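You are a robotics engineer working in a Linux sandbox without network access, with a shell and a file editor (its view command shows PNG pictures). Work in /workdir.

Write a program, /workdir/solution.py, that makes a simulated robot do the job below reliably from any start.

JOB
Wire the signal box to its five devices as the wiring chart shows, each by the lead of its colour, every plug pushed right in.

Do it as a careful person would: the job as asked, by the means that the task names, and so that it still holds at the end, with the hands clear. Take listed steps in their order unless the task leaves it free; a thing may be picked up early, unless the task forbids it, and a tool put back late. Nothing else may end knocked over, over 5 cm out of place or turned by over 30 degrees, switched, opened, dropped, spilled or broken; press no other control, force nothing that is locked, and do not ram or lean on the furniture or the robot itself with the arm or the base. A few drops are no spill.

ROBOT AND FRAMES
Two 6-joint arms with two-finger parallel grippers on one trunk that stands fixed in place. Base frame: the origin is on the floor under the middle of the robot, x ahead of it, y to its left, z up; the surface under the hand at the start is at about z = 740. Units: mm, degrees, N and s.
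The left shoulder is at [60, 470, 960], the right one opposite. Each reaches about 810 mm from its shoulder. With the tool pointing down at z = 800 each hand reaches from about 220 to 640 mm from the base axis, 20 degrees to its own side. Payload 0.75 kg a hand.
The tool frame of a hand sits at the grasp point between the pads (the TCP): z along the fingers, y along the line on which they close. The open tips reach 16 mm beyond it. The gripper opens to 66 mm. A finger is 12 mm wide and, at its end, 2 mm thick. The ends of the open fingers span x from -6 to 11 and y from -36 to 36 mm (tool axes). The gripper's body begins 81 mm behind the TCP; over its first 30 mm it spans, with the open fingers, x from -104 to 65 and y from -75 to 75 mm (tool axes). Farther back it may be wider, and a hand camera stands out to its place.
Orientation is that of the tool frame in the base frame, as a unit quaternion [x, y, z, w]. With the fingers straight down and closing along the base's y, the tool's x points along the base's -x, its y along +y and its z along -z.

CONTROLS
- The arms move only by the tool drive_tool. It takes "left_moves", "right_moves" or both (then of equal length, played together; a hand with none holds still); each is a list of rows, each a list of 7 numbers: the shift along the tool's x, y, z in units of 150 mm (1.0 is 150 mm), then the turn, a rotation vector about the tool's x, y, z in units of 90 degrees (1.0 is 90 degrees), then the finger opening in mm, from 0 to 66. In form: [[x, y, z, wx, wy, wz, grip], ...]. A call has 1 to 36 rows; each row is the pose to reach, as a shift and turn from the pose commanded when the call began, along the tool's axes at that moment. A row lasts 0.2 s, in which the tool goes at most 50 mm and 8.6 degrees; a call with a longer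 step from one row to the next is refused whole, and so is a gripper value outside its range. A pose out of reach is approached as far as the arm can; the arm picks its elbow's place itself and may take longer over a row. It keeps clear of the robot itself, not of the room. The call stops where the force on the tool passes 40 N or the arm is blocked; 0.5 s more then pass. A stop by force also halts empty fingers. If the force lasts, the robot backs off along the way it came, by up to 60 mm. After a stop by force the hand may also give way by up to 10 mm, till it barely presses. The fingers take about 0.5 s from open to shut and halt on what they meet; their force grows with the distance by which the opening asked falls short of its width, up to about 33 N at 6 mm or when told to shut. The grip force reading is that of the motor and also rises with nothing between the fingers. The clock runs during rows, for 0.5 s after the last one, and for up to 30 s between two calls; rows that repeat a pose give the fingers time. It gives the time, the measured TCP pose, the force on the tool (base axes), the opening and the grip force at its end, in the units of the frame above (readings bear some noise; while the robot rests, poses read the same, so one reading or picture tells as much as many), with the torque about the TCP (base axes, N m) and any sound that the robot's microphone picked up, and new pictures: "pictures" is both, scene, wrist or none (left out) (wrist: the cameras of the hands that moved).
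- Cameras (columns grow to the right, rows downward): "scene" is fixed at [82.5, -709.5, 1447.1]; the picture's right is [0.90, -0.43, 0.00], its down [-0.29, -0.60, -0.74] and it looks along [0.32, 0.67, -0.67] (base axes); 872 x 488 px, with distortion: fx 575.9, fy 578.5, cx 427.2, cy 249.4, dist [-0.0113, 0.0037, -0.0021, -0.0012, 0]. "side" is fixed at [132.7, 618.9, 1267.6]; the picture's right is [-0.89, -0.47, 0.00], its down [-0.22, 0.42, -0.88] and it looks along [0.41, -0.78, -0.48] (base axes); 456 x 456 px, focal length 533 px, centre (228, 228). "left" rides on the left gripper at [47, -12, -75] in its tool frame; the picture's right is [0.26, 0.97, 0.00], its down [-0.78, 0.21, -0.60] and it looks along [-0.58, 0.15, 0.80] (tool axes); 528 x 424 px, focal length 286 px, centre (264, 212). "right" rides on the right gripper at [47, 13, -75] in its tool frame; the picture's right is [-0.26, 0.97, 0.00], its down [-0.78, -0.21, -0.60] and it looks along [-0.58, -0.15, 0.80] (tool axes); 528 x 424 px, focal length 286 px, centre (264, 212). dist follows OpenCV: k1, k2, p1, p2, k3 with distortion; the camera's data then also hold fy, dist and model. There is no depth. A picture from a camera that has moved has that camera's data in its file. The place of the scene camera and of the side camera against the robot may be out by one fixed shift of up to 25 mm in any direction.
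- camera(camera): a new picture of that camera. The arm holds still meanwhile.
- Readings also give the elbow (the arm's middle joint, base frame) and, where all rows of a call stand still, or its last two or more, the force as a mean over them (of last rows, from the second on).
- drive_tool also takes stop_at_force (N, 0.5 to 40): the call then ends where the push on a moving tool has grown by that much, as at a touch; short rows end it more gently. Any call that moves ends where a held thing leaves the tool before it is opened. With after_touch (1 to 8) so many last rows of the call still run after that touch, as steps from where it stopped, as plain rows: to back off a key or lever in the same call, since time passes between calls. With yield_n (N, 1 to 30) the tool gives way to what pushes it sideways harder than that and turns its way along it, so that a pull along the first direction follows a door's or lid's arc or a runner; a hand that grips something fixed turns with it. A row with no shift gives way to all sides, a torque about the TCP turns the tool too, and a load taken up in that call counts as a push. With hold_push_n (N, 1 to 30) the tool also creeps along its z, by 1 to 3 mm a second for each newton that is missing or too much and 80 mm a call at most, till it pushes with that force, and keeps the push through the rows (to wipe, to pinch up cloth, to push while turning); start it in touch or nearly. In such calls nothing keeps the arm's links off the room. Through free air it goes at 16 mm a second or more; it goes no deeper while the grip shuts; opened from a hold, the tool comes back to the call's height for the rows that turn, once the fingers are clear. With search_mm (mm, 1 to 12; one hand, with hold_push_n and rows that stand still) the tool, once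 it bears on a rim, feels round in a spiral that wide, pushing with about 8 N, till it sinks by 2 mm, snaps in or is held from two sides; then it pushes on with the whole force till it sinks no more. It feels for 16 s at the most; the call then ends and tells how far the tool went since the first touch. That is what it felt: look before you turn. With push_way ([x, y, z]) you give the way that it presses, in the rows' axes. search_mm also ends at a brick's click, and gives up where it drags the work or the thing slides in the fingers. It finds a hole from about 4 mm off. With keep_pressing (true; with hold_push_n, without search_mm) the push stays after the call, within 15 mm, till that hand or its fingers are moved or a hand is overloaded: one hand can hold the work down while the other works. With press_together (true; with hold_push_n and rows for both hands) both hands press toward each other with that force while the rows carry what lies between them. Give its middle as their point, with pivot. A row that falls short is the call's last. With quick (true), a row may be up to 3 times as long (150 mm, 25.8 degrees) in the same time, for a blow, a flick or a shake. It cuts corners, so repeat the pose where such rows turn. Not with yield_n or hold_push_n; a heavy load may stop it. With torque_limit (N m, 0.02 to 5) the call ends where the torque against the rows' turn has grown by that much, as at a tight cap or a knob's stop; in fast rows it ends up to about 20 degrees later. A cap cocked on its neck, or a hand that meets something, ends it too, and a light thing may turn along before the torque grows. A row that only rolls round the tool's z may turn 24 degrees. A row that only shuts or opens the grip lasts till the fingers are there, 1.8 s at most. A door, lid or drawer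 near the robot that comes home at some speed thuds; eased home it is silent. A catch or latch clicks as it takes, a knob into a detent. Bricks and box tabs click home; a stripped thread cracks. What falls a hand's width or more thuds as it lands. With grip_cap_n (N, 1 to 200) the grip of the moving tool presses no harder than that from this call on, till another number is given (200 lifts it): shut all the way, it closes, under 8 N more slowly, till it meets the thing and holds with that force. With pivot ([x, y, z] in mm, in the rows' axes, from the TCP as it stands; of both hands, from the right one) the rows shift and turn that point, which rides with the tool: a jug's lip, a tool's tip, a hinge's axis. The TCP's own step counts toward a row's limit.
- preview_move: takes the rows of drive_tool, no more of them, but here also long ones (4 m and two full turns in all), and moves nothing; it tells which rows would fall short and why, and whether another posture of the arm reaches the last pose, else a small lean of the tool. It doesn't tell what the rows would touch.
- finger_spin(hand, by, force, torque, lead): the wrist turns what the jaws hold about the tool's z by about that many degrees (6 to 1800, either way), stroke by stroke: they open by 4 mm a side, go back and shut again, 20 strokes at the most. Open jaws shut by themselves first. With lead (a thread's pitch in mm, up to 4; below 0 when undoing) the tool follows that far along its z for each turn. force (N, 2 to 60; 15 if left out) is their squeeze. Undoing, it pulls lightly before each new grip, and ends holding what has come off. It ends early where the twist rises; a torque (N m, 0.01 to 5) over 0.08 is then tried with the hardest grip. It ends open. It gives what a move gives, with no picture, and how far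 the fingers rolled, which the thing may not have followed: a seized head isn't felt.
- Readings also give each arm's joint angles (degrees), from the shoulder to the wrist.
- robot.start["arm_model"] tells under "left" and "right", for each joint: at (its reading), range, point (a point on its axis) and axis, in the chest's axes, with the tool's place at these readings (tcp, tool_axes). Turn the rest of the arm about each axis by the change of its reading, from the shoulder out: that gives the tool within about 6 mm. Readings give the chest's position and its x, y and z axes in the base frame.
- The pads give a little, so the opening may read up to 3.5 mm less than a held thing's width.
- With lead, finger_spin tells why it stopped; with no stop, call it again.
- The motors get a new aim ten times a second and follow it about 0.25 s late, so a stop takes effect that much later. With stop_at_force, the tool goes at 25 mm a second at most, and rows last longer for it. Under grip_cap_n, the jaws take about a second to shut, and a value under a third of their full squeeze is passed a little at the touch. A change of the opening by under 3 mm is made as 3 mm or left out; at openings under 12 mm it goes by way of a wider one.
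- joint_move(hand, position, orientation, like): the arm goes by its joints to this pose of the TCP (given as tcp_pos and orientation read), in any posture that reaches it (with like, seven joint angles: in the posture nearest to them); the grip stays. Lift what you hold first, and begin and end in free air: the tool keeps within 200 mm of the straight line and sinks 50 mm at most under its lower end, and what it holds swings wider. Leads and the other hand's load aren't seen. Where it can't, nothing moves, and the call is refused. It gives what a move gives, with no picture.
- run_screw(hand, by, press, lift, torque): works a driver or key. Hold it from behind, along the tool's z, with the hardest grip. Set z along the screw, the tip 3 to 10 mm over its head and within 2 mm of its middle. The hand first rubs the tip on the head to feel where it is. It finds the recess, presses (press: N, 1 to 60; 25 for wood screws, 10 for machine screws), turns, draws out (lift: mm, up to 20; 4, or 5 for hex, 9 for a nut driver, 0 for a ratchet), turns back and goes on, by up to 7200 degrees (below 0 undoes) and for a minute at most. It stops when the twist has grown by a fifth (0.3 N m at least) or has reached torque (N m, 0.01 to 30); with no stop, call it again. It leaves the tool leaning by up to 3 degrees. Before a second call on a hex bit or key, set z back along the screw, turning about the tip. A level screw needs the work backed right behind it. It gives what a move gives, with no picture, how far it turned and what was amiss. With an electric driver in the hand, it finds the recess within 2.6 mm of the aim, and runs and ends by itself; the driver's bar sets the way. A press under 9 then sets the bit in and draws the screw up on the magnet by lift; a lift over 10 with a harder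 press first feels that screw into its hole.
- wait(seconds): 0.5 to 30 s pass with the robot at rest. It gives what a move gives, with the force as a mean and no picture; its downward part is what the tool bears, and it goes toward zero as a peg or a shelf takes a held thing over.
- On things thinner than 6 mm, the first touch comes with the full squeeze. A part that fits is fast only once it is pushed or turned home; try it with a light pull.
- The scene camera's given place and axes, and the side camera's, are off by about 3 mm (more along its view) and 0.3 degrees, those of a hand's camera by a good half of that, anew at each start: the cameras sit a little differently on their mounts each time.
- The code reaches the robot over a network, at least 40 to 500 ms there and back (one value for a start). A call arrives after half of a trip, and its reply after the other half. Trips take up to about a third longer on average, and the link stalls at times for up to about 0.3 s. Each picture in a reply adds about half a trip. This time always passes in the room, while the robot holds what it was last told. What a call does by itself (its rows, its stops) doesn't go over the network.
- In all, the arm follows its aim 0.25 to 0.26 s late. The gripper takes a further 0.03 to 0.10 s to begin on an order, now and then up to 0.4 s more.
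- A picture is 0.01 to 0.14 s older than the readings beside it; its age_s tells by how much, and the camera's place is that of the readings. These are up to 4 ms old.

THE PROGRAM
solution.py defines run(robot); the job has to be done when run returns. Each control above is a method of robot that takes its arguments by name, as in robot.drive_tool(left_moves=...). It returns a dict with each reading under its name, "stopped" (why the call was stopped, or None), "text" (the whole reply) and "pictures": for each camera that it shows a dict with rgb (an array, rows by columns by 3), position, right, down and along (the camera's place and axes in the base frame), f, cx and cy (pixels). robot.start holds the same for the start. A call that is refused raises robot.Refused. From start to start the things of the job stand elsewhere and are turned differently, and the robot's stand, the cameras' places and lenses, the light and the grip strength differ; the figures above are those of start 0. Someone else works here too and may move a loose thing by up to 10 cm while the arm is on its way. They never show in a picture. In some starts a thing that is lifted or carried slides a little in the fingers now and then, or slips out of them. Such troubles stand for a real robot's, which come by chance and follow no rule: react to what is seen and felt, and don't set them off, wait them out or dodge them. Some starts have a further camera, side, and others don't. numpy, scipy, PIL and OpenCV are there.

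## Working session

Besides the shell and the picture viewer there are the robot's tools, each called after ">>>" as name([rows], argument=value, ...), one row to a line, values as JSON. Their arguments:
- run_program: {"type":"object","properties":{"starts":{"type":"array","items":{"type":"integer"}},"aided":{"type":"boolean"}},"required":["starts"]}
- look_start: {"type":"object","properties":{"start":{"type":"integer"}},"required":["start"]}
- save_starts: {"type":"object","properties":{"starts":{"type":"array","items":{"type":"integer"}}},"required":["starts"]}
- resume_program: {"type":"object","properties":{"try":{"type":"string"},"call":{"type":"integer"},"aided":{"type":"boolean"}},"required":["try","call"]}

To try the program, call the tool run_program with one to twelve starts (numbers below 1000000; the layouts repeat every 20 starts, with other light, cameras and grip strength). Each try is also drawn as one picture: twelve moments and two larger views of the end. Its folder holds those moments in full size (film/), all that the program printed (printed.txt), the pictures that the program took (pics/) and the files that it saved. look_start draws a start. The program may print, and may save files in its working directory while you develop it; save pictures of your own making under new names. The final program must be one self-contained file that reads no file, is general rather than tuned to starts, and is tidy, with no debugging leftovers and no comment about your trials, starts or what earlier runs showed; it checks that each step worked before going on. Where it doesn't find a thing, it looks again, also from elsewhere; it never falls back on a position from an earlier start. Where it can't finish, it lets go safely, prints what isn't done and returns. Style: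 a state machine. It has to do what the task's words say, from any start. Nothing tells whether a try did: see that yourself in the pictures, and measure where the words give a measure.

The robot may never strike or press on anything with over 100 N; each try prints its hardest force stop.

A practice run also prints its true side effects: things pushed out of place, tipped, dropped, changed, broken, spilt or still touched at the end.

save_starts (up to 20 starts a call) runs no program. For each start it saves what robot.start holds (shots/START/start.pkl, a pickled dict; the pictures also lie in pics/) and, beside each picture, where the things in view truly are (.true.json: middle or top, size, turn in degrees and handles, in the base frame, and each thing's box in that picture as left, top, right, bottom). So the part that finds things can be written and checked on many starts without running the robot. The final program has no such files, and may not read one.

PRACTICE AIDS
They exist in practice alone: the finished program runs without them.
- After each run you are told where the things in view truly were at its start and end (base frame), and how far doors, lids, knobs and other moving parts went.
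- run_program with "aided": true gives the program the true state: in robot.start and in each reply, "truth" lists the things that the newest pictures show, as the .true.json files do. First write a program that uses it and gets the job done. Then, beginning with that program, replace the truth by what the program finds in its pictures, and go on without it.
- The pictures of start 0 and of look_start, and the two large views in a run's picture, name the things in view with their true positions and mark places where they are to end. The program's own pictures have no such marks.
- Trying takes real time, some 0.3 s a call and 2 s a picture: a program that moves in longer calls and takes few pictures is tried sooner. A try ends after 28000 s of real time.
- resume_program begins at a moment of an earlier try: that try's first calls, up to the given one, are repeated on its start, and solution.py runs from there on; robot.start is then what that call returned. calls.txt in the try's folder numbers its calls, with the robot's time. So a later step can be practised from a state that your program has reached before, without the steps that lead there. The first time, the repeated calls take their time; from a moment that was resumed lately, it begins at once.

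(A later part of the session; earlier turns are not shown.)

```bash
cd /workdir && cat src/c_plug.py
```

```text
# ------------------------------------------------------------------ plugs

PLUG_HALF = 8.0         # half the body's thickness
PLUG_TIP = 22.5         # from the plug's middle to the end of its pin
PIN_LENGTH = 10.0
BODY_MIDDLE = -10.0     # along the plug from its middle
HOLDS = BODY, BOOT, NUT, CABLE = -9.5, -31., 7.5, -45.     # where to grip it
LEAD_LENGTH = 440.0
RING = np.array([(np.cos(a), np.sin(a)) for a in np.arange(12) * np.pi / 6])


def rounded_box(first, last, half, radius):
    """Points on the skin of a box with rounded edges."""
    ways = [(np.sin(a), np.cos(a) * c, np.cos(a) * s) for a in np.radians([-90, -60, -30, 0, 30, 60, 90]) for c, s in RING]
    ways, inner = np.round(ways, 6), half - radius
    return np.array([(x, y, z) + radius * w for w in ways
                     for x in (first + radius, last - radius) for y in (-inner, inner) for z in (-inner, inner)
                     if w @ X * (x - (first + last) / 2) >= 0 and w @ Y * y >= 0 and w @ Z * z >= 0])


def cone(*sections):
    return np.array([(x, r * c, r * s) for x, r in sections for c, s in RING])


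COLOURED_PARTS = (rounded_box(-22.5, 2.5, PLUG_HALF, 4.5), cone((-22, 5), (-32.5, 3)), cone((-32, 2.25), (-37, 2.25)))


class Plug:
    """A plug's pose: its middle, and its axes with x toward the pin."""

    def __init__(self, colour, middle, axes):
        self.colour, self.middle, self.axes = colour, np.array(middle, float), axes

    @property
    def heading(self):
        return np.degrees(np.arctan2(self.axes[1, 0], self.axes[0, 0]))

    def along(self, distance):
        return self.middle + distance * self.axes[:, 0]

    def within(self, p, R):
        """As seen from a frame."""
        return Plug(self.colour, R.T @ (self.middle - p), R.T @ self.axes)

    def carried(self, p, R):
        """Where it is when the frame that it is given in has this pose."""
        return Plug(self.colour, p + R @ self.middle, R @ self.axes)

    def moved(self, change):
        """Shifted and turned about the body's middle, in its own axes."""
        axes = self.axes @ turn(change[3:])
        return Plug(self.colour, self.along(BODY_MIDDLE) + self.axes @ change[:3] - BODY_MIDDLE * axes[:, 0], axes)


class Patch:
    """The piece of a picture around a plug, in which its outline is fitted to its colour.

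    covered tells how far fingers and other leads may be taken to lie before the plug.
    """

    def __init__(self, view, plug, covered=.8):
        self.view = view
        middle = plug.along(BODY_MIDDLE)
        self.scale = ((middle - view.t) @ view.R[:, 2]) / view.f * 3
        self.size = 270
        self.corner = view.project(middle) - self.size / 2 / self.scale
        M = np.c_[np.eye(2) / self.scale, self.corner]

        def cut(image, border):
            return cv2.warpAffine(image, M, (self.size,) * 2, flags=cv2.INTER_LINEAR | cv2.WARP_INVERSE_MAP, borderValue=border)
        self.own = cut(view.tint[plug.colour], 0)
        self.coloured = cut(view.coloured, 0)
        self.hidden = cut(view.dark + view.coloured - view.tint[plug.colour], 1)
        chroma, core = cut(view.chroma, 0), cv2.erode(self.own, np.ones((9, 9)))
        full = cv2.GaussianBlur(chroma * core, (0, 0), 4) / np.maximum(cv2.GaussianBlur(core, (0, 0), 4), 1e-4)
        share = np.minimum(chroma / np.maximum(full, .02), 4 * self.own).clip(0, 1)
        self.gain = np.float32(2 * share - 1 + covered * self.hidden)

    def outline(self, plug, parts):
        mask = np.zeros((self.size,) * 2, np.uint8)
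        for part in parts:
            pixels = (self.view.project(plug.middle + part @ plug.axes.T) - self.corner) * self.scale
            cv2.fillConvexPoly(mask, cv2.convexHull(np.int32(pixels * 16)), 1, cv2.LINE_8, 4)
        return mask

    def score(self, plug):
        """Square millimetres of the plug's colour within its outline, less those of the background."""
        mask = self.outline(plug, COLOURED_PARTS)
        return cv2.mean(self.gain, mask)[0] * cv2.countNonZero(mask) / 9

    def fit(self, plug, spreads):
        """The best pose near the given one; spreads tells how far each shift and turn may be off."""
        spreads = np.array(spreads, float)
        free = np.eye(6)[spreads > 0] * spreads
        steps = np.minimum(1, np.array([2, 2, 2, 8, 8, 8])[spreads > 0] / spreads[spreads > 0])
        x = np.zeros(len(free))
        for size in (1, .5):
            x = minimize(lambda x: 3 * x @ x - self.score(plug.moved(x @ free)), x, method='Nelder-Mead', options={
                'initial_simplex': x + np.r_[[0 * x], size * np.diag(steps)], 'xatol': .01, 'fatol': .3, 'maxfev': 300}).x
        return plug.moved(x @ free)

    def shares(self, plug):
        """Shares of the outline in the plug's colour and in plain background, and of its rim in that colour."""
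        mask = self.outline(plug, COLOURED_PARTS)
        rim = cv2.dilate(mask, np.ones((25, 25))) - cv2.dilate(mask, np.ones((7, 7)))
        own, hidden = cv2.mean(self.own, mask)[0], cv2.mean(self.hidden, mask)[0]
        return own, 1 - own - hidden, cv2.mean(self.own, rim)[0]

    def zone(self, plug, along, across):
        return self.outline(plug, [np.array([(x - .3 * z, y, z) for x in along for y in across for z in (-5, 7)])])

    def crowding(self, plug, where):
        """How much of either finger's landing place, at this distance along the plug, is taken by leads."""
        free = 1 - cv2.dilate(self.outline(plug, COLOURED_PARTS + (cone((-37, 2.25), (-55, 2.25)),)), np.ones((7, 7)))
        return max(cv2.mean(self.coloured, free * self.zone(plug, (where - 7, where + 7), (8 * side, 16 * side)))[0]
                   for side in (-1, 1))

    def crossing(self, plug, first, last):
        """How much of a stretch of the plug lies under other leads."""
        return cv2.mean(self.coloured - self.own, self.zone(plug, (first, last), (-8, 8)))[0]


class Find(Plug):
    """A plug on the table, with what one view tells about it."""

    def __init__(self, plug, patch):
        super().__init__(plug.colour, plug.middle, plug.axes)
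        self.view = patch.view
        self.own, bare, spill = patch.shares(plug)
        self.sure = self.own > .6 and bare < .27 and spill < .2
        self.likely = self.sure or self.own > .25 and bare < .15
        self.crossed = patch.crossing(plug, -22, 12) > .06
        self.pinching = {where: patch.crowding(plug, where) for where in HOLDS}
        for where in (BOOT, CABLE):
            self.pinching[where] += 2 * patch.crossing(plug, where - 8, where + 8)


def plugs_on_table(view, colour, face):
    """The plugs of a colour that lie in view, before the row's face."""
    size, level = 500, TABLE + PLUG_HALF
    middle = np.array([face - size / 2 - 8, view.t[1], level])
    flat = view.flatten(view.tint[colour], middle, X, Y, size, size)
    depth = cv2.distanceTransform(cv2.morphologyEx(np.uint8(flat > .5), cv2.MORPH_CLOSE, np.ones((3, 3))), cv2.DIST_L2, 5)
    depth, found = cv2.GaussianBlur(depth, (0, 0), 1.5), []
    for _ in range(6):
        _, top, _, at = cv2.minMaxLoc(depth)
        if top < 3.6:
            break
        cv2.circle(depth, at, 15, 0, -1)
        body = middle + np.r_[np.array(at) - (size - 1) / 2, 0]
        if np.linalg.norm(body - view.t) > 420 or body[0] - view.t[0] > 2.2 * (view.t[2] - level):
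            continue
        guesses = [Plug(colour, body - BODY_MIDDLE * R[:, 0], R) for R in (turn(Z * h) for h in range(0, 360, 20))]
        patch = Patch(view, guesses[0])
        guess = max(guesses, key=patch.score)
        plug = max((patch.fit(guess.moved(np.r_[np.zeros(5), flip]), (8, 8, 0, 0, 0, 30)) for flip in (0, 180)), key=patch.score)
        found.append(Find(plug, patch))
    return [plug for plug in found if plug.likely]


class Bench:
    """What lies loose on the table, as last seen."""
    MIDDLE, STEP, SIZE = np.array([380, -120, TABLE + 3]), 2., (181, 501)

    def __init__(self):
        self.plugs = []     # the newest first
        self.leads = np.zeros(self.SIZE[::-1], bool)
        self.bends = {}     # where each lead's bend lay at first

    def note(self, view, face, colours, homes):
        """Takes in a view; plugs are looked for in the given colours, and not at their homes."""
        def flat(image):
            return view.flatten(image, self.MIDDLE, self.STEP * X, self.STEP * Y, *self.SIZE)
        self.leads = np.where(flat(1 - view.dark) > .7, flat(view.coloured) > .3, self.leads)
        self.plugs = [p for p in self.plugs if p.colour in colours
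                      and not (view.sees(p.along(BODY_MIDDLE), 20) and Patch(view, p).shares(p)[1] > .6)]
        for plug in (p for colour in colours for p in plugs_on_table(view, colour, face)):
            body = plug.along(BODY_MIDDLE)
            radius = 16 * view.f / np.linalg.norm(body - view.t)
            if any(np.linalg.norm(view.project(home.along(BODY_MIDDLE)) - view.project(body)) < radius
                   for home in homes if home.colour == plug.colour):
                continue
            twins = [p for p in self.plugs if p.colour == plug.colour and np.linalg.norm(p.along(BODY_MIDDLE) - body) < 14]
            if not any(p.sure > plug.sure or p.view is view and (p.sure, p.own) > (plug.sure, plug.own) for p in twins):
                self.plugs = [plug] + [p for p in self.plugs if p not in twins]
        for colour in colours:
            pair = self.best(colour, 2)
            if len(pair) == 2:
                self.bends.setdefault(colour, np.mean([p.along(-LEAD_LENGTH / 2) for p in pair], axis=0))

    def best(self, colour, number):
        return sorted((p for p in self.plugs if p.colour == colour), key=lambda p: not p.sure)[:number]

    def forget(self, plug):
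        self.plugs = [p for p in self.plugs if p is not plug]

    def spots(self, plug, face, keep_off=()):
        """Poses to lay the plug in, turned as its lead would have it; the free and near ones first."""
        def cell(point):
            return np.round((point - self.MIDDLE)[..., :2] / self.STEP + (np.array(self.SIZE) - 1) / 2).astype(int)
        free = np.uint8(~self.leads)
        for other in self.plugs:
            cv2.line(free, cell(other.along(-20)).tolist(), cell(other.along(18)).tolist(), 0, 8)
        for course in keep_off:
            cv2.polylines(free, [np.int32(cell(course))], False, 0, 12)
        room = cv2.distanceTransform(free, cv2.DIST_L2, 5) * self.STEP
        spots = np.array([(x, y, TABLE + PLUG_HALF) for x in np.arange(350, face - 85, 10) for y in range(-520, 280, 10)])
        drawn = spots - plug.along(-170)
        headings = np.arctan2(drawn[:, 1], drawn[:, 0]).clip(-.6, .6)
        ways = np.c_[np.cos(headings), np.sin(headings), 0 * headings]
        least = np.min([room[tuple(cell(spots + ways * along).T[::-1])] for along in (-25, -10, 5, 20)], axis=0)
        for i in np.argsort(np.linalg.norm(spots - plug.middle, axis=1) - 15 * np.minimum(least, 28)):
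            yield Plug(plug.colour, spots[i], turn(Z * np.degrees(headings[i])))


def overhang(home, point):
    """How far fingers at the point would reach into the room of a plug at its home."""
    return max(0, min(point[0] - home.along(-58)[0], 48 - abs(point[1] - home.middle[1])))


class Sequence:
    """Finds the order of work in which the fewest loose plugs come to lie under leads plugged before them.

    homes and loose give the plug of each socket; done is a frozen set of sockets.
    """

    def __init__(self, homes, loose, bends):
        self.homes, self.loose, self.bends = homes, loose, bends
        self.pairs = {colour: frozenset(s for s in homes if homes[s].colour == colour) for colour in HUES}
        self.threat, self.best = lru_cache(None)(self.threat), lru_cache(None)(self.best)

    def course(self, colour, done):
        """Points along a lead, whose slack stays on the side where its bend lay."""
        ends = [self.homes[s] if s in done else self.loose.get(s, self.homes[s]) for s in self.pairs[colour]]
        first, last = (end.along(-55) for end in ends)
        middle = (first + last) / 2
        way = self.bends.get(colour, middle) - middle - 100 * X
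        apex = min((middle + way * far / np.linalg.norm(way) for far in range(0, 220, 10)),
                   key=lambda p: abs(np.linalg.norm(p - first) + np.linalg.norm(p - last) + 70 - LEAD_LENGTH))
        corners = ends[0].middle, first, apex, last, ends[1].middle
        return np.concatenate([np.linspace(a, b, 20) for a, b in zip(corners, corners[1:])])

    def threat(self, socket, colour, done):
        """How much a lead with these sockets done hinders the plug for the socket."""
        plug, home = self.loose[socket], self.homes[socket]
        threat = sum(min(overhang(self.homes[s], plug.along(BODY)) / 10, 1) for s in done)
        if colour == plug.colour:
            mate, = self.pairs[colour] - {socket}
            if done or mate not in self.loose:
                return threat + .1 * (socket in PORTS)
            beside = self.loose[mate].middle[1]
            return .4 * ((home.middle[1] - beside) * np.sign(beside - plug.middle[1]) > 30)
        if done:
            apart = min(np.linalg.norm((self.course(colour, done) - plug.along(along))[:, :2], axis=1).min()
                        for along in (-25, -10, 5))
            threat += np.clip((38 - apart) / 28, 0, 1)
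        return threat

    def risk(self, socket, done):
        return sum(self.threat(socket, colour, done & pair) for colour, pair in self.pairs.items())

    def after(self, socket, done):
        """The least risk, and its order, of going on with this socket."""
        risk, order = self.best(done | {socket})
        return risk + self.risk(socket, done), (socket,) + order

    def best(self, done):
        return min((self.after(s, done) for s in self.loose if s not in done), default=(0, ()))
```

```bash
cd /workdir && cat src/e_arm.py && cat dev.py log.py
```

```text
# ------------------------------------------------------------------ the arms

class Trouble(Exception):
    """A step did not work."""


class Arm:
    """One arm, moved by its true pose. Its joints are springs with friction, so the order has to lead them."""
    STIFFNESS = np.array([3, 4.6, 5, 1.2, 2.6, .3])     # N m for each degree of lead
    SLACK = np.array([.15, 1.2, .45, 0, 0, 0])          # the lead that friction takes up

    def __init__(self, robot, side):
        self.robot, self.side, self.chain = robot, side, Chain(robot.start, side)
        self.errors = np.zeros(15)
        self.joint_error, self.mount_error, self.aim_error, self.stand_error = np.split(self.errors, [6, 9, 12])
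        self.sag, self.way = np.array([0, -.5, 0, 0, 0, 0]), np.zeros(6)
        self.opening, self.snapped = WIDE, False
        self.read(robot.start)
        self.order = self.chain.forward(self.q)[:2]

    def read(self, reply):
        side = self.side
        angles = np.array(reply[side + '_joint angles'])[Chain.JOINTS]
        q = self.chain.inverse(np.array(reply[side + '_tcp_pos']), from_quaternion(reply[side + '_orientation']), angles)
        self.q = angles if q is None or np.abs(q - angles).max() > 3 else q
        self.width = reply[side + '_gripper_width']
        self.snapped |= any(line.startswith('heard') and 'snap' in line for line in reply.get('text', '').split('\n'))

    def pose(self):
        p, R = self.chain.forward(self.q + self.joint_error)[:2]
        return p + self.stand_error, R

    def joints_for(self, p, R, near):
        q = self.chain.inverse(p - self.stand_error, R, near + self.joint_error)
        return None if q is None else q - self.joint_error

    def reaches(self, p, R):
        """Whether it has this pose with elbow and wrist well bent."""
        wrist = p - 200 * R[:, 2] - self.chain.points[1]
        if np.linalg.norm(wrist) > 606:
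            return False
        waist, heading = np.degrees([np.arctan2(wrist[1], wrist[0]), np.arctan2(-R[0, 1], R[1, 1])]) * self.chain.axes[0, 2]
        q = self.joints_for(p, R, np.array([waist, 30, 90, 0, 50, waist - heading]))
        return bool(q is not None and q[2] > 33 and q[4] > 10 and abs(q[3]) < 80
                    and (q > self.chain.range[:, 0] + 4).all() and (q < self.chain.range[:, 1] - 4).all())

    def drive(self, poses, picture=False):
        """Plays orders, given as poses are read; returns a view if a picture is asked for."""
        p0, R0 = self.order
        rows = [np.r_[R0.T @ (p - p0) / 150, turn_vector(R0.T @ R) / 90, self.opening].tolist() for p, R in poses]
        reply = self.robot.drive_tool(pictures='wrist' if picture else 'none', **{self.side + '_moves': rows})
        self.read(reply)
        self.order = poses[-1]
        if reply['stopped']:
            self.order = self.chain.forward(self.q)[:2]
            raise Trouble('the %s arm was %s' % (self.side, reply['stopped']))
        return View(self, reply['pictures'][self.side]) if picture else None

    def grip(self, opening):
        """Sets the fingers and waits until they rest."""
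        self.opening, start = opening, self.width
        for _ in range(4):
            before = self.width
            self.drive([self.order] * 2)
            if abs(self.width - opening) < 2 or abs(self.width - before) < .4 < abs(self.width - start):
                break

    def move(self, p, R, press=None, step=35., picture=False):
        """Goes straight to a true pose; press is a force that the hand is to exert there, and its point."""
        before, (p0, R0) = self.q, self.pose()
        goal = self.joints_for(p, R, before)
        if goal is None:
            raise Trouble('a place is out of reach')
        at, _, points, axes = self.chain.forward(goal)
        J = np.radians(np.cross(axes, at - points)).T
        ending = np.linalg.lstsq(np.r_[J, axes.T], np.r_[p - p0, turn_vector(R @ R0.T)], rcond=1e-3)[0]
        self.way = np.where(np.abs(ending) > .04, np.sign(ending), self.way)
        lead = self.sag + self.SLACK * self.way
        if press:
            force, point = press
            lead = lead + np.cross(axes, at + point - p - points) @ force / 1000 / self.STIFFNESS
        view = self.glide(before + lead, goal + lead, step, picture)
        if not press:
            went = ((self.q - before) * self.way > .1)[:3]
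            self.sag[:3] += .7 * went * np.clip(np.linalg.solve(J[:, :3], p - self.pose()[0]), -.8, .8)
        return view

    def glide(self, first, last, step, picture):
        """Orders a straight line between the poses of two sets of joint angles."""
        poses, (p0, R0) = [], self.order
        for (p, R), stride in ((self.chain.forward(first)[:2], 45.), (self.chain.forward(last)[:2], step)):
            spin = turn_vector(R @ R0.T)
            n = int(max(min(np.linalg.norm(p - p0) / stride, 28), np.linalg.norm(spin) / 8)) + 1
            poses += [(p0 + s * (p - p0), turn(s * spin) @ R0) for s in np.arange(1, n + 1) / n]
            p0, R0 = p, R
        return self.drive(poses + poses[-1:] * (1 + picture), picture)

    def relax(self):
        """Stops pressing and leaves every joint in the middle of its slack."""
        self.way = np.zeros(6)
        self.glide(self.q + self.sag, self.q + self.sag, 45., False)

    def back_off(self, distance, picture=False):
        """Draws the fingers back along their own direction."""
        p, R = self.pose()
        return self.move(p - distance * R[:, 2], R, step=20., picture=picture)




# ---- development tracing
import time as _time, traceback as _tb, builtins as _b
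np.set_printoptions(precision=1, suppress=True, linewidth=200, sign=' ')
TRACE = []
_out = open('states.txt', 'w')
def say(*a): _b.print(*a, file=_out); _out.flush()
def _force(a): return np.array(a.robot.last[a.side + '_ft_force'])
def _wrap_state(name):
    f = getattr(Job, name)
    def g(self, *a):
        n0, t0 = self.robot.n, _time.process_time()
        try:
            r = f(self, *a)
        except Exception as e:
            say('%3d %s TROUBLE %r' % (self.robot.n - 1, name, e))
            if not isinstance(e, Trouble): print(_tb.format_exc())
            raise
        a = self.arm; x = ''; nxt = r and r.__name__
        if name == 'survey': x = '%s %s' % (self.row.face, [(p.colour[0], *np.int32(p.middle[:2]).tolist(), int(p.heading), int(p.sure)) for p in self.bench.plugs])
        if name == 'learn_wiring': x = str(self.wanted)
        if name in ('choose', 'approach') and self.plug and nxt in ('approach', 'plan', 'peer'): x = '%s->%s %s %.0f own %.2f%s%s%s pinch %s' % (self.plug.colour, self.socket, np.int32(self.plug.middle[:2]), self.plug.heading, self.plug.own, '' if self.plug.sure else ' UNSURE', ' CROSSED' * bool(self.plug.crossed), ' AHEAD' * bool(self.keep_off), np.int32(np.array(list(self.plug.pinching.values())) * 100))
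        if nxt == 'search': x = self.socket
        if name == 'plan': x = 'tilt %s where %s ' % (self.tilt, self.where) + ('spot %s %.0f' % (self.spot.middle[:2], self.spot.heading) if self.spot else 'roll %s' % self.ways.get(self.socket, [0] * 3)[2])
        if name in ('grasp', 'regrasp'): x = 'w %.1f' % a.width
        if name == 'aim': x = 'hole %s held %s %s' % ((self.hole - self.row.socket(self.socket))[1:], self.held.middle, turn_vector(hand_axes(0, self.tilt) @ self.held.axes))
        if name in ('feel', 'push'): x = 'tip %s F %s snap %s' % (self.tip(), _force(a), a.snapped)
        say('%3d %s %-8s %2dc %4.1fs > %s  %s' % (self.robot.n - 1, a.side[0], name, self.robot.n - n0, _time.process_time() - t0, nxt, x))
        return r
    g.__name__ = name
    setattr(Job, name, g)
for _n in 'survey learn_wiring choose search peer approach plan grasp lay_down let_go carry aim feel push release regrasp put_aside recover inspect'.split():
    _wrap_state(_n)
_gap = Job.gap
def _g(self, s):
    r = _gap(self, s); say('      gap', s, r if r is None else round(r, 1)); return r
Job.gap = _g
_move = Arm.move
def _m(self, p, R, press=None, step=35., picture=False):
    p0 = self.pose()[0]
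    r = _move(self, p, R, press, step, picture); at, Ra = self.pose()
    TRACE.append(dict(n=self.robot.n - 1, side=self.side, p0=p0, p=p, e=at - p, er=turn_vector(Ra @ R.T), F=_force(self), press=press and press[0], way=self.way.copy(), sag=self.sag.copy(), q=self.q, snap=self.snapped, w=self.width,
                      tip=JOB.tip() if JOB.held is not None and JOB.hole is not None else None, socket=JOB.socket, errors=self.errors.copy(), face=JOB.row.face, ys=dict(JOB.row.y)))
    return r
Arm.move = _m
def run(robot):
    global JOB
    JOB = Job(Log(robot))
    try: JOB.run()
    finally:
        pickle.dump(TRACE, open('trace.pkl', 'wb')); say('END', sorted(JOB.seated)); print('END', len(JOB.seated), JOB.robot.n, 'calls')
import pickle
class Log:
    def __init__(s,robot):
        s.r=robot; s.start=robot.start; s.Refused=robot.Refused; s.n=0; s.f=open('log.pkl','wb'); s._w('start',{},robot.start)
    def _w(s,name,kw,r):
        s.last=r; pickle.dump((name,kw,r),s.f); s.f.flush(); s.n+=1
    def __getattr__(s,name):
        def call(**kw):
            r=getattr(s.r,name)(**kw); s._w(name,kw,r); return r
        return call
```

```bash
cd /workdir && cat src/f_job.py
```

```text
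# ------------------------------------------------------------------ the job

OUTLOOKS = {  # x, y, z, heading and tilt of the hand
    'left': [(400, 200, 900, 0, 10), (400, 60, 930, -15, 5), (430, 110, 860, -5, 20)],
    'right': [(400, -420, 900, 0, 10), (400, -270, 930, 15, 5), (400, -130, 890, 10, 15), (335, -140, 1010, 5, 22)]}
CHART_OUTLOOKS = [(370, -130, 1000, 15, 22), (370, -130, 1000, -5, 22), (400, -90, 1020, 25, 25), (400, -190, 1020, -10, 25)]
RESTS = {'left': (330, 330, 1000, 0, 10), 'right': (330, -420, 1000, 0, 10)}
TILTS = (20, 24, 13, 30, 5, -8, -20)
ROLL = 20.0             # about the pin, toward the shoulder, for a socket that is else too far
FINGER_REACH = 18.5     # of the closed tips below the grasp point
HAND_CORNERS = np.array([(x, side * y, z) for x, y, z in ((-104, 25, -81), (65, 25, -81), (0, 75, -81), (-6, 16, 18))
                         for side in (-1, 1)])
PROBES = np.array([(0, y, z) for y in np.linspace(-4, 4, 21) for z in np.linspace(-6, 6, 31)])
TRIES = 10


def grasp_pose(plug, tilt, where=BODY):
    R = plug.axes @ hand_axes(0, tilt)
    return plug.along(where) + R[:, 2] * (FINGER_REACH - PLUG_HALF) / (R[:, 2] @ plug.axes[:, 2]), R


def outlook_pose(outlook):
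    return np.array(outlook[:3], float), hand_axes(*outlook[3:])


class Job:
    """The state machine: each state does one step, checks it and returns the next state."""

    def __init__(self, robot):
        self.robot = robot
        self.arms = [Arm(robot, 'left'), Arm(robot, 'right')]
        self.row, self.bench = Row(self.arms), Bench()
        self.wanted, self.seated = {}, set()        # the colour for each socket; the sockets that are done
        self.ways = {}                              # the arm, tilt and roll with which each socket is served
        self.count = Counter()
        self.arm = self.arms[0]                     # the arm at work; the other one rests
        self.plug = self.socket = None              # the task in hand
        self.keep_off = []                          # courses of leads from which the plug is to be taken away
        self.where = self.tilt = self.spot = None   # how it is gripped, and where it is to be laid
        self.held = self.hole = None                # the plug in the hand's frame; the socket's mouth

    def run(self):
        state = self.survey
        while state:
            try:
                state = state()
            except (Trouble, self.robot.Refused):
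                state = self.recover if self.again('trouble', 60) else None
        self.finish()

    # ---- helpers

    def again(self, what, limit):
        """Counts a try; tells whether it is within the limit."""
        self.count[what] += 1
        return self.count[what] <= limit

    def once(self, what, socket):
        """Whether this is asked for the first time since the socket was last tried."""
        return self.again((what, socket, self.count[socket]), 1)

    def use(self, arm):
        if arm is not self.arm:
            self.arm.move(*outlook_pose(RESTS[self.arm.side]))
            self.arm = arm

    def look(self, p, R):
        self.arm.opening = WIDE
        return self.arm.move(p, R, picture=True)

    def study(self, view):
        """Improves the calibration and the knowledge of the table by a view."""
        self.row.measure(view)
        self.row.adjust((1, .5))
        self.bench.note(view, self.row.face, {self.wanted[s] for s in self.open_sockets()}, [self.home(s) for s in self.wanted])
        return view

    def open_sockets(self):
        return [s for s in self.wanted if s not in self.seated]

    def home(self, socket, roll=0):
        """The plug as it sits when right in."""
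        return Plug(self.wanted[socket], self.row.socket(socket) - X * (PLUG_TIP - PIN_LENGTH), turn(X * roll))

    def tasks(self):
        """The loose plug for each open socket; a lead's ends keep their order, so that it makes no loop."""
        tasks = {}
        for colour in HUES:
            sockets = [s for s in self.open_sockets() if self.wanted[s] == colour]
            plugs = self.bench.best(colour, len(sockets))
            apart = np.subtract.outer([p.middle[1] for p in plugs], [self.row.socket(s)[1] for s in sockets])
            tasks.update((sockets[j], plugs[i]) for i, j in zip(*linear_sum_assignment(apart ** 2)))
        return tasks

    def arms_for(self, point):
        """Both arms, the nearer first."""
        return sorted(self.arms, key=lambda arm: abs(arm.chain.points[1, 1] - point[1]))

    def clear_of_row(self, p, R):
        """Whether the hand keeps off the housings, their knobs and the lamp's tower."""
        x, y, z = (p + HAND_CORNERS @ R.T - [self.row.face, self.row.y['LAMP'], TABLE]).T
        return np.all((x < -3) | (x < 22) & (z > 86) | (z > np.where(np.abs(y) < 55, 163, 116)))

    def tilt_for(self, arm, plugs, where=BODY):
        """A tilt at which the arm can hold a plug in all these poses, or None."""
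        for tilt in TILTS:
            poses = [grasp_pose(plug, tilt, where) for plug in plugs]
            if all(self.clear_of_row(p, R) and arm.reaches(p, R) and arm.reaches(p - 80 * R[:, 2], R) for p, R in poses):
                return tilt
        return None

    def way_for(self, plugs, socket, arms):
        """An arm, tilt and roll by which a plug in any of these poses gets to the socket, or None."""
        y = self.row.socket(socket)[1]
        for roll, arm in ((roll, arm) for roll in (0, ROLL) for arm in arms):
            side = np.sign(arm.chain.points[1, 1] - y)
            if not (roll and any(0 < side * (self.row.socket(s)[1] - y) < 60 for s in self.wanted)):
                tilt = self.tilt_for(arm, plugs + [self.home(socket, -side * roll)])
                if tilt:
                    return arm, tilt, -side * roll
        return None

    def hindrance(self, plug, where):
        """How far leads and other plugs are in the way of the fingers; up to 1 they are not."""
        fingers = [plug.along(where) + side * 13 * plug.axes[:, 1] for side in (-1, 1)]
        pins = [other.along(along) for other in self.bench.plugs if other is not plug and other.sure for along in (7, 17)]
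        return max(1, plug.pinching[where] / .07 + sum(overhang(self.home(s), plug.along(where)) for s in self.seated) / 4
                   + 2 * any(np.linalg.norm(pin - finger) < 10 for pin in pins for finger in fingers))

    def hindered(self, plug):
        return plug.crossed or self.hindrance(plug, BODY) > 1

    def holding(self):
        return self.arm.opening == SHUT and self.arm.width > (12 if self.where == BODY else .8)

    def check_hold(self):
        if not self.holding():
            raise Trouble('the plug has slipped out')

    def steer(self, tip, force=0, **options):
        """Brings the pin's end to a place with the plug square to the row, pushing it on with a force."""
        R = turn(X * self.ways[self.socket][2]) @ self.held.axes.T
        return self.arm.move(tip - R @ self.held.along(PLUG_TIP), R, press=(force * X, tip) if force else None, **options)

    def tip(self):
        """The pin's end, counted from the socket's mouth."""
        return self.held.carried(*self.arm.pose()).along(PLUG_TIP) - self.hole

    def gap(self, socket):
        """Looks how far the plug stands out of the socket; None if none is seen there."""
        arm, tilt, roll = self.ways[socket]
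        self.use(arm)
        home = self.home(socket, roll)
        p, R = grasp_pose(home, tilt)
        patch = Patch(self.study(self.look(p - 80 * R[:, 2] - 15 * X, R)), home, covered=0)
        guess = max((home.moved(np.r_[-out, np.zeros(5)]) for out in (0, 4, 8)), key=patch.score)
        plug = patch.fit(guess, (5, 1, .5, 0, 1, 3))
        own, bare, _ = patch.shares(plug)
        return home.middle[0] - plug.middle[0] if own > .5 and bare < .25 else None

    def judge(self, socket, snapped):
        """Notes whether the socket is done; returns the state that pushes again if that is in doubt."""
        self.seated.discard(socket)
        gap = self.gap(socket)
        if gap is not None and gap < 1 and (snapped or self.count[socket, 'pushes']):
            self.seated.add(socket)
        elif gap is not None and self.again((socket, 'pushes'), 6):
            _, self.tilt, roll = self.ways[socket]
            self.socket, self.plug = socket, self.home(socket, roll).moved(np.r_[-max(gap, 0), np.zeros(5)])
            return self.regrasp
        return None

    def close_on(self, plug):
        """Sets the fingers astride the plug and closes them; tells whether they hold it alone."""
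        arm, (p, R) = self.arm, grasp_pose(plug, self.tilt, self.where)
        arm.opening = NARROW
        for back in (45, 28, 18, 4):
            arm.move(p - back * R[:, 2], R, step=15.)
        if isinstance(plug, Find):
            arm.move(p, R, press=(-4 * Z, p))
            arm.relax()
        else:
            arm.move(p, R)
        if (p - arm.pose()[0]) @ R[:, 2] < 8:
            arm.grip(SHUT)
        at, axes = arm.pose()
        middle = plug.middle + axes[:, 1] * ((at - plug.along(self.where)) @ axes[:, 1])
        self.held = Plug(plug.colour, middle, axes @ R.T @ plug.axes).within(at, axes)
        arm.snapped = False
        return self.holding() and arm.width < 16.8

    # ---- states

    def survey(self):
        """Finds the box and the devices and calibrates both arms on them."""
        if not self.again('survey', 4):
            return None
        shift = (self.count['survey'] - 1) * np.array([-12, 20 * (-1) ** self.count['survey'], 10, 0, 0])
        for arm in self.arms:
            self.use(arm)
            for outlook in OUTLOOKS[arm.side]:
                self.row.search(self.look(*outlook_pose(outlook + shift)))
        if not self.row.y:
            return self.survey
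        self.row.calibrate()
        if len(self.row.y) < len(UNITS):
            for view in self.row.views:
                self.row.search(view, calibrated=True)
            self.row.calibrate()
        fitting = [sum((self.row.misses(v) < 1.5).sum() for v in self.row.views if v.arm is arm) for arm in self.arms]
        if len(self.row.y) < len(UNITS) or min(fitting) < 15:
            return self.survey
        for view in self.row.views:
            self.bench.note(view, self.row.face, set(HUES), [])
        return self.learn_wiring

    def learn_wiring(self):
        """Reads the chart, from further places if need be."""
        votes, view = {}, self.row.views[-1]
        for outlook in CHART_OUTLOOKS + [None]:
            read_chart(view, self.row.face, votes)
            wiring = wiring_from(votes)
            if wiring:
                self.wanted = {socket: colour for colour, sockets in wiring.items() for socket in sockets}
                return self.choose
            view = outlook and self.look(*outlook_pose(outlook))
        return None

    def choose(self):
        """Picks the next socket; a plug that its lead would cover is first taken out of the way."""
        sockets = [s for s in self.open_sockets() if self.count[s] < TRIES]
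        tasks = {s: plug for s, plug in self.tasks().items() if s in sockets}
        for self.socket in sockets:
            self.plug = tasks.get(self.socket)
            if self.plug and not self.plug.sure and self.once('peer', self.socket):
                return self.peer
            if not (self.plug and self.plug.sure) and self.once('search', self.socket):
                return self.search
        if not tasks:
            self.count.update({s: 2 for s in sockets})
            return self.choose if sockets else self.inspect
        sequence, done = Sequence({s: self.home(s) for s in self.wanted}, tasks, self.bench.bends), frozenset(self.seated)
        first = min(tasks, key=lambda s: sequence.after(s, done)[0] + .3 * self.count[s]
                    + .3 * self.hindered(tasks[s]) + (not tasks[s].sure))
        order = sequence.after(first, done)[1]
        self.socket, self.keep_off = first, []
        for i, socket in enumerate(order):
            plug, stages = tasks[socket], (done | {first}, done | set(order[:i]))
            if (i and min(sequence.risk(socket, stage) for stage in stages) > sequence.risk(socket, done) + .6
                    and plug.sure and not self.hindered(plug) and not self.count[socket, 'shifts']):
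                self.socket = socket
                self.keep_off = [sequence.course(colour, stage) for stage in stages
                                 for colour, pair in sequence.pairs.items() if pair & stage and colour != plug.colour]
                break
        self.plug = tasks[self.socket]
        return self.approach

    def search(self):
        """Looks over the table for a missing plug, from other places each time."""
        colour = self.wanted[self.socket]
        middle = np.mean([self.row.socket(s)[1] for s in self.wanted if self.wanted[s] == colour])
        x, z, heading = [(350, 930, 0), (420, 880, 20), (300, 900, -20)][self.count[self.socket, 'searches'] % 3]
        self.count[self.socket, 'searches'] += 1
        for y in sorted(range(-520, 300, 115), key=lambda y: abs(y - middle)):
            self.use(self.arms_for((x, y))[0])
            self.study(self.look(*outlook_pose((x, y, z, heading, 5))))
            if sum(p.sure for p in self.bench.best(colour, 2)) >= sum(self.wanted[s] == colour for s in self.open_sockets()):
                break
        return self.choose

    def peer(self):
        """Looks at a half hidden plug from its sides."""
        plug, arm = self.plug, self.arms_for(self.plug.middle)[0]
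        for heading in (35, -35):
            aside = Plug(plug.colour, plug.middle, turn(Z * heading))
            tilt = self.tilt_for(arm, [aside], CABLE)
            if tilt:
                self.use(arm)
                p, R = grasp_pose(aside, tilt, CABLE)
                self.study(self.look(p - 95 * R[:, 2], R))
        return self.choose

    def approach(self):
        """Takes a close look at the plug, along the way that the fingers will go."""
        plug, socket, arms = self.plug, self.socket, self.arms_for(self.row.socket(self.socket))
        way = self.way_for([plug], socket, arms)
        options = ((arm, where, self.tilt_for(arm, [plug], where)) for where in HOLDS for arm in ([way[0]] if way else arms))
        arm, where, tilt = next((option for option in options if option[2]), (None,) * 3)
        if arm is None or not self.again((socket, 'looks', self.count[socket]), 6):
            self.bench.forget(plug)
            self.count[socket] += 1
            return self.choose
        self.use(arm)
        p, R = grasp_pose(plug, tilt, where)
        view = self.study(self.look(p - 85 * R[:, 2], R))
        self.bench.forget(plug)
        seen = [p for p in self.bench.plugs if p.colour == plug.colour and p.view is view
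                and np.linalg.norm(p.middle - plug.middle) < 25]
        self.plug = next((p for p in seen if p.sure), None)
        if self.plug:
            return self.plan if abs(wrap(self.plug.heading - plug.heading)) < 25 else self.choose
        patch = Patch(view, plug)
        self.plug = Find(patch.fit(plug, (2, 2, 0, 0, 0, 5)), patch)
        if not self.plug.likely:
            return self.choose
        self.plug.sure = plug.sure
        self.bench.plugs = [self.plug] + [p for p in self.bench.plugs if p not in seen]
        return self.plan

    def plan(self):
        """Decides between taking the plug to its socket and laying it at a better place first."""
        arm, plug, socket = self.arm, self.plug, self.socket
        way = self.way_for([plug], socket, [arm])
        if way and not self.keep_off and (not self.hindered(plug) or self.count[socket, 'shifts'] % 4 == 3):
            self.ways[socket], self.tilt, self.where, self.spot = way, way[1], BODY, None
            return self.grasp
        self.count[socket, 'shifts'] += 1
        self.count[socket] += self.count[socket, 'shifts'] > 6
        for where in sorted(HOLDS, key=lambda where: self.hindrance(plug, where) + 2 * self.count[socket, where]):
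            for spot in self.bench.spots(plug, self.row.face, self.keep_off) if self.tilt_for(arm, [plug], where) else ():
                self.tilt = self.tilt_for(arm, [spot, plug], where)
                strays = [spot.moved(np.array([0, 10, 0, 0, 0, -20]) * side) for side in (-1, 1)]
                if self.tilt and self.way_for(strays, socket, self.arms):
                    self.where, self.spot = where, spot
                    return self.grasp
        self.count[socket] += 1
        return self.choose

    def grasp(self):
        """Takes the plug up from the table, drawing it out first from under what hinders it."""
        arm, plug, hindered = self.arm, self.plug, self.hindered(self.plug)
        self.bench.forget(plug)
        self.count[self.socket, self.where] += hindered
        if not self.close_on(plug):
            self.count[self.socket] += 1
            return self.let_go
        if hindered and self.where != NUT:
            p, R = arm.pose()
            arm.move(p + 4 * Z, R)
            arm.move(p + 4 * Z - 30 * plug.axes[:, 0], R, step=10.)
        arm.back_off(70)
        self.check_hold()
        return self.carry if self.spot is None else self.lay_down

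    def lay_down(self):
        """Lays the plug on the chosen spot."""
        R = self.spot.axes @ self.held.axes.T
        p = self.spot.middle - R @ self.held.middle
        for height in (65, 20, 6):
            self.arm.move(p + height * Z, R, step=25.)
        self.arm.move(p, R, press=(-2 * Z, p))
        return self.let_go

    def let_go(self):
        """Opens the fingers, rises and looks at what lies there."""
        self.arm.relax()
        self.arm.grip(NARROW)
        p, R = self.arm.pose()
        above = p + R[:, 2] * (TABLE + 130 - p[2]) / R[2, 2]
        self.arm.move((p + above) / 2, R, step=20.)
        self.study(self.look(above, R))
        return self.choose

    def carry(self):
        """Brings the plug before its socket, over the leads already plugged."""
        self.count[self.socket] += 1
        self.count['aims'] = self.count[self.socket, 'pushes'] = 0
        self.steer(self.row.socket(self.socket) + (-40, 0, 35), step=25.)
        self.check_hold()
        return self.aim

    def aim(self):
        """Measures the plug in the fingers, against two backgrounds, and the socket."""
        self.count['aims'] += 1
        socket = self.row.socket(self.socket)
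        if self.count['aims'] > 1:
            self.steer(socket - 26 * X, step=10.)
        aside = 12 * (-1) ** (self.count['aims'] + 1) * np.sign(self.arm.chain.points[1, 1] - socket[1])
        other = self.steer(socket + (-36, aside, 32), step=15., picture=True)
        view = self.steer(socket - 26 * X, step=15., picture=True)
        self.check_hold()
        self.row.measure(view)
        self.row.adjust((1, .5))
        self.hole = self.row.socket_seen(self.socket, view)
        view.keep_common(other)
        expected = self.held.carried(view.hand, view.hand_axes)
        patch = Patch(view, expected, covered=0)
        plug = patch.fit(expected, (3, 2, 1, 0, 2, 4))
        if self.count['aims'] > 1 or np.linalg.norm(plug.middle - expected.middle) > 3:
            plug = patch.fit(plug, (6, 2, 4, 0, 6, 4))
        self.held = plug.within(view.hand, view.hand_axes)
        gripped = view.hand + view.hand_axes[:, 2] * (FINGER_REACH - PLUG_HALF) - plug.along(BODY)
        if patch.shares(plug)[0] < .75 or np.linalg.norm(gripped) > 8 or self.count['aims'] > 2:
            return self.put_aside
        return self.feel

    def feel(self):
        """Tries the pin at the socket; each time it meets the face, the likeliest place left comes next."""
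        chance = np.exp(-((PROBES / (1, 1.3, 1.8)) ** 2).sum(1) / 2 / self.count['aims'])
        slant = X + .25 * Y * np.sign(self.arm.chain.points[1, 1] - self.hole[1])    # keeps the waist turning one way
        for _ in range(7 * self.count['aims']):
            offset = PROBES[chance.argmax()]
            for depth in (-15, -9, -4, 3):
                self.steer(self.hole + offset + depth * slant, step=6.)
            self.check_hold()
            for force in (6, 11):
                self.steer(self.hole + offset + (self.tip()[0] + 1) * X, force)
                if self.tip()[0] > 4:
                    return self.push
            for place, weight in ((self.tip(), .95), (offset, .4)):
                chance *= 1 - weight * np.exp(-(np.linalg.norm((PROBES - place)[:, 1:], axis=1) / 1.3) ** 3)
        return self.aim

    def push(self):
        """Pushes the plug along its axis, harder by steps, until it snaps home."""
        line = self.tip() * (Y + Z)
        try:
            for force in (12, 16, 20, 23, 26, 29):
                if not self.arm.snapped:
                    self.steer(self.hole + line + (self.tip()[0] + 1) * X, force)
        except Trouble:
            pass
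        return self.release

    def release(self):
        """Lets go of the plug and looks whether it is right in."""
        self.arm.relax()
        self.arm.grip(NARROW)
        self.arm.back_off(45)
        return self.judge(self.socket, self.arm.snapped) or self.choose

    def regrasp(self):
        """Takes a new hold on a plug that stands out of its socket."""
        self.where, self.hole = BODY, self.row.socket(self.socket)
        return self.push if self.close_on(self.plug) else self.release

    def put_aside(self):
        """Takes the plug away from the row to lay it down."""
        p, R = self.arm.pose()
        self.arm.move(p - X * max(0, p[0] - self.row.face + 70), R, step=10.)
        self.arm.move(np.r_[self.arm.pose()[0][:2], max(p[2], TABLE + 85)], R)
        for self.spot in self.bench.spots(self.held.carried(*self.arm.pose()), self.row.face):
            R = self.spot.axes @ self.held.axes.T
            if self.arm.reaches(self.spot.middle - R @ self.held.middle, R):
                return self.lay_down
        return self.let_go

    def recover(self):
        """Frees the hand after a step that went wrong."""
        self.arm.relax()
        if not self.wanted:
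            self.arm.back_off(40)
            return self.survey
        return self.put_aside if self.holding() and self.held and self.once('aside', self.socket) else self.let_go

    def inspect(self):
        """Looks once more at every plug, since later leads may have pulled at it."""
        if not self.again('inspect', 8):
            return None
        for socket in sorted(self.seated, key=lambda s: self.row.socket(s)[1], reverse=self.arm is self.arms[0]):
            state = self.judge(socket, True)
            if socket not in self.seated:
                return state or self.choose
        return None

    def finish(self):
        """Clears the hands and tells what is not done."""
        try:
            self.arm.grip(max(self.arm.opening, NARROW))
            self.arm.back_off(30)
            self.arm.move(*outlook_pose(RESTS[self.arm.side]))
        except (Trouble, self.robot.Refused) as trouble:
            print('The hand could not go back to its rest: %s' % trouble)
        if not self.wanted:
            print('Not done: nothing is wired, as the box, the devices or the chart could not be made out.')
        for socket in self.open_sockets():
            print('Not done: the %s lead is not plugged into %s.' % (self.wanted[socket], socket))


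def run(robot):
    Job(robot).run()
```

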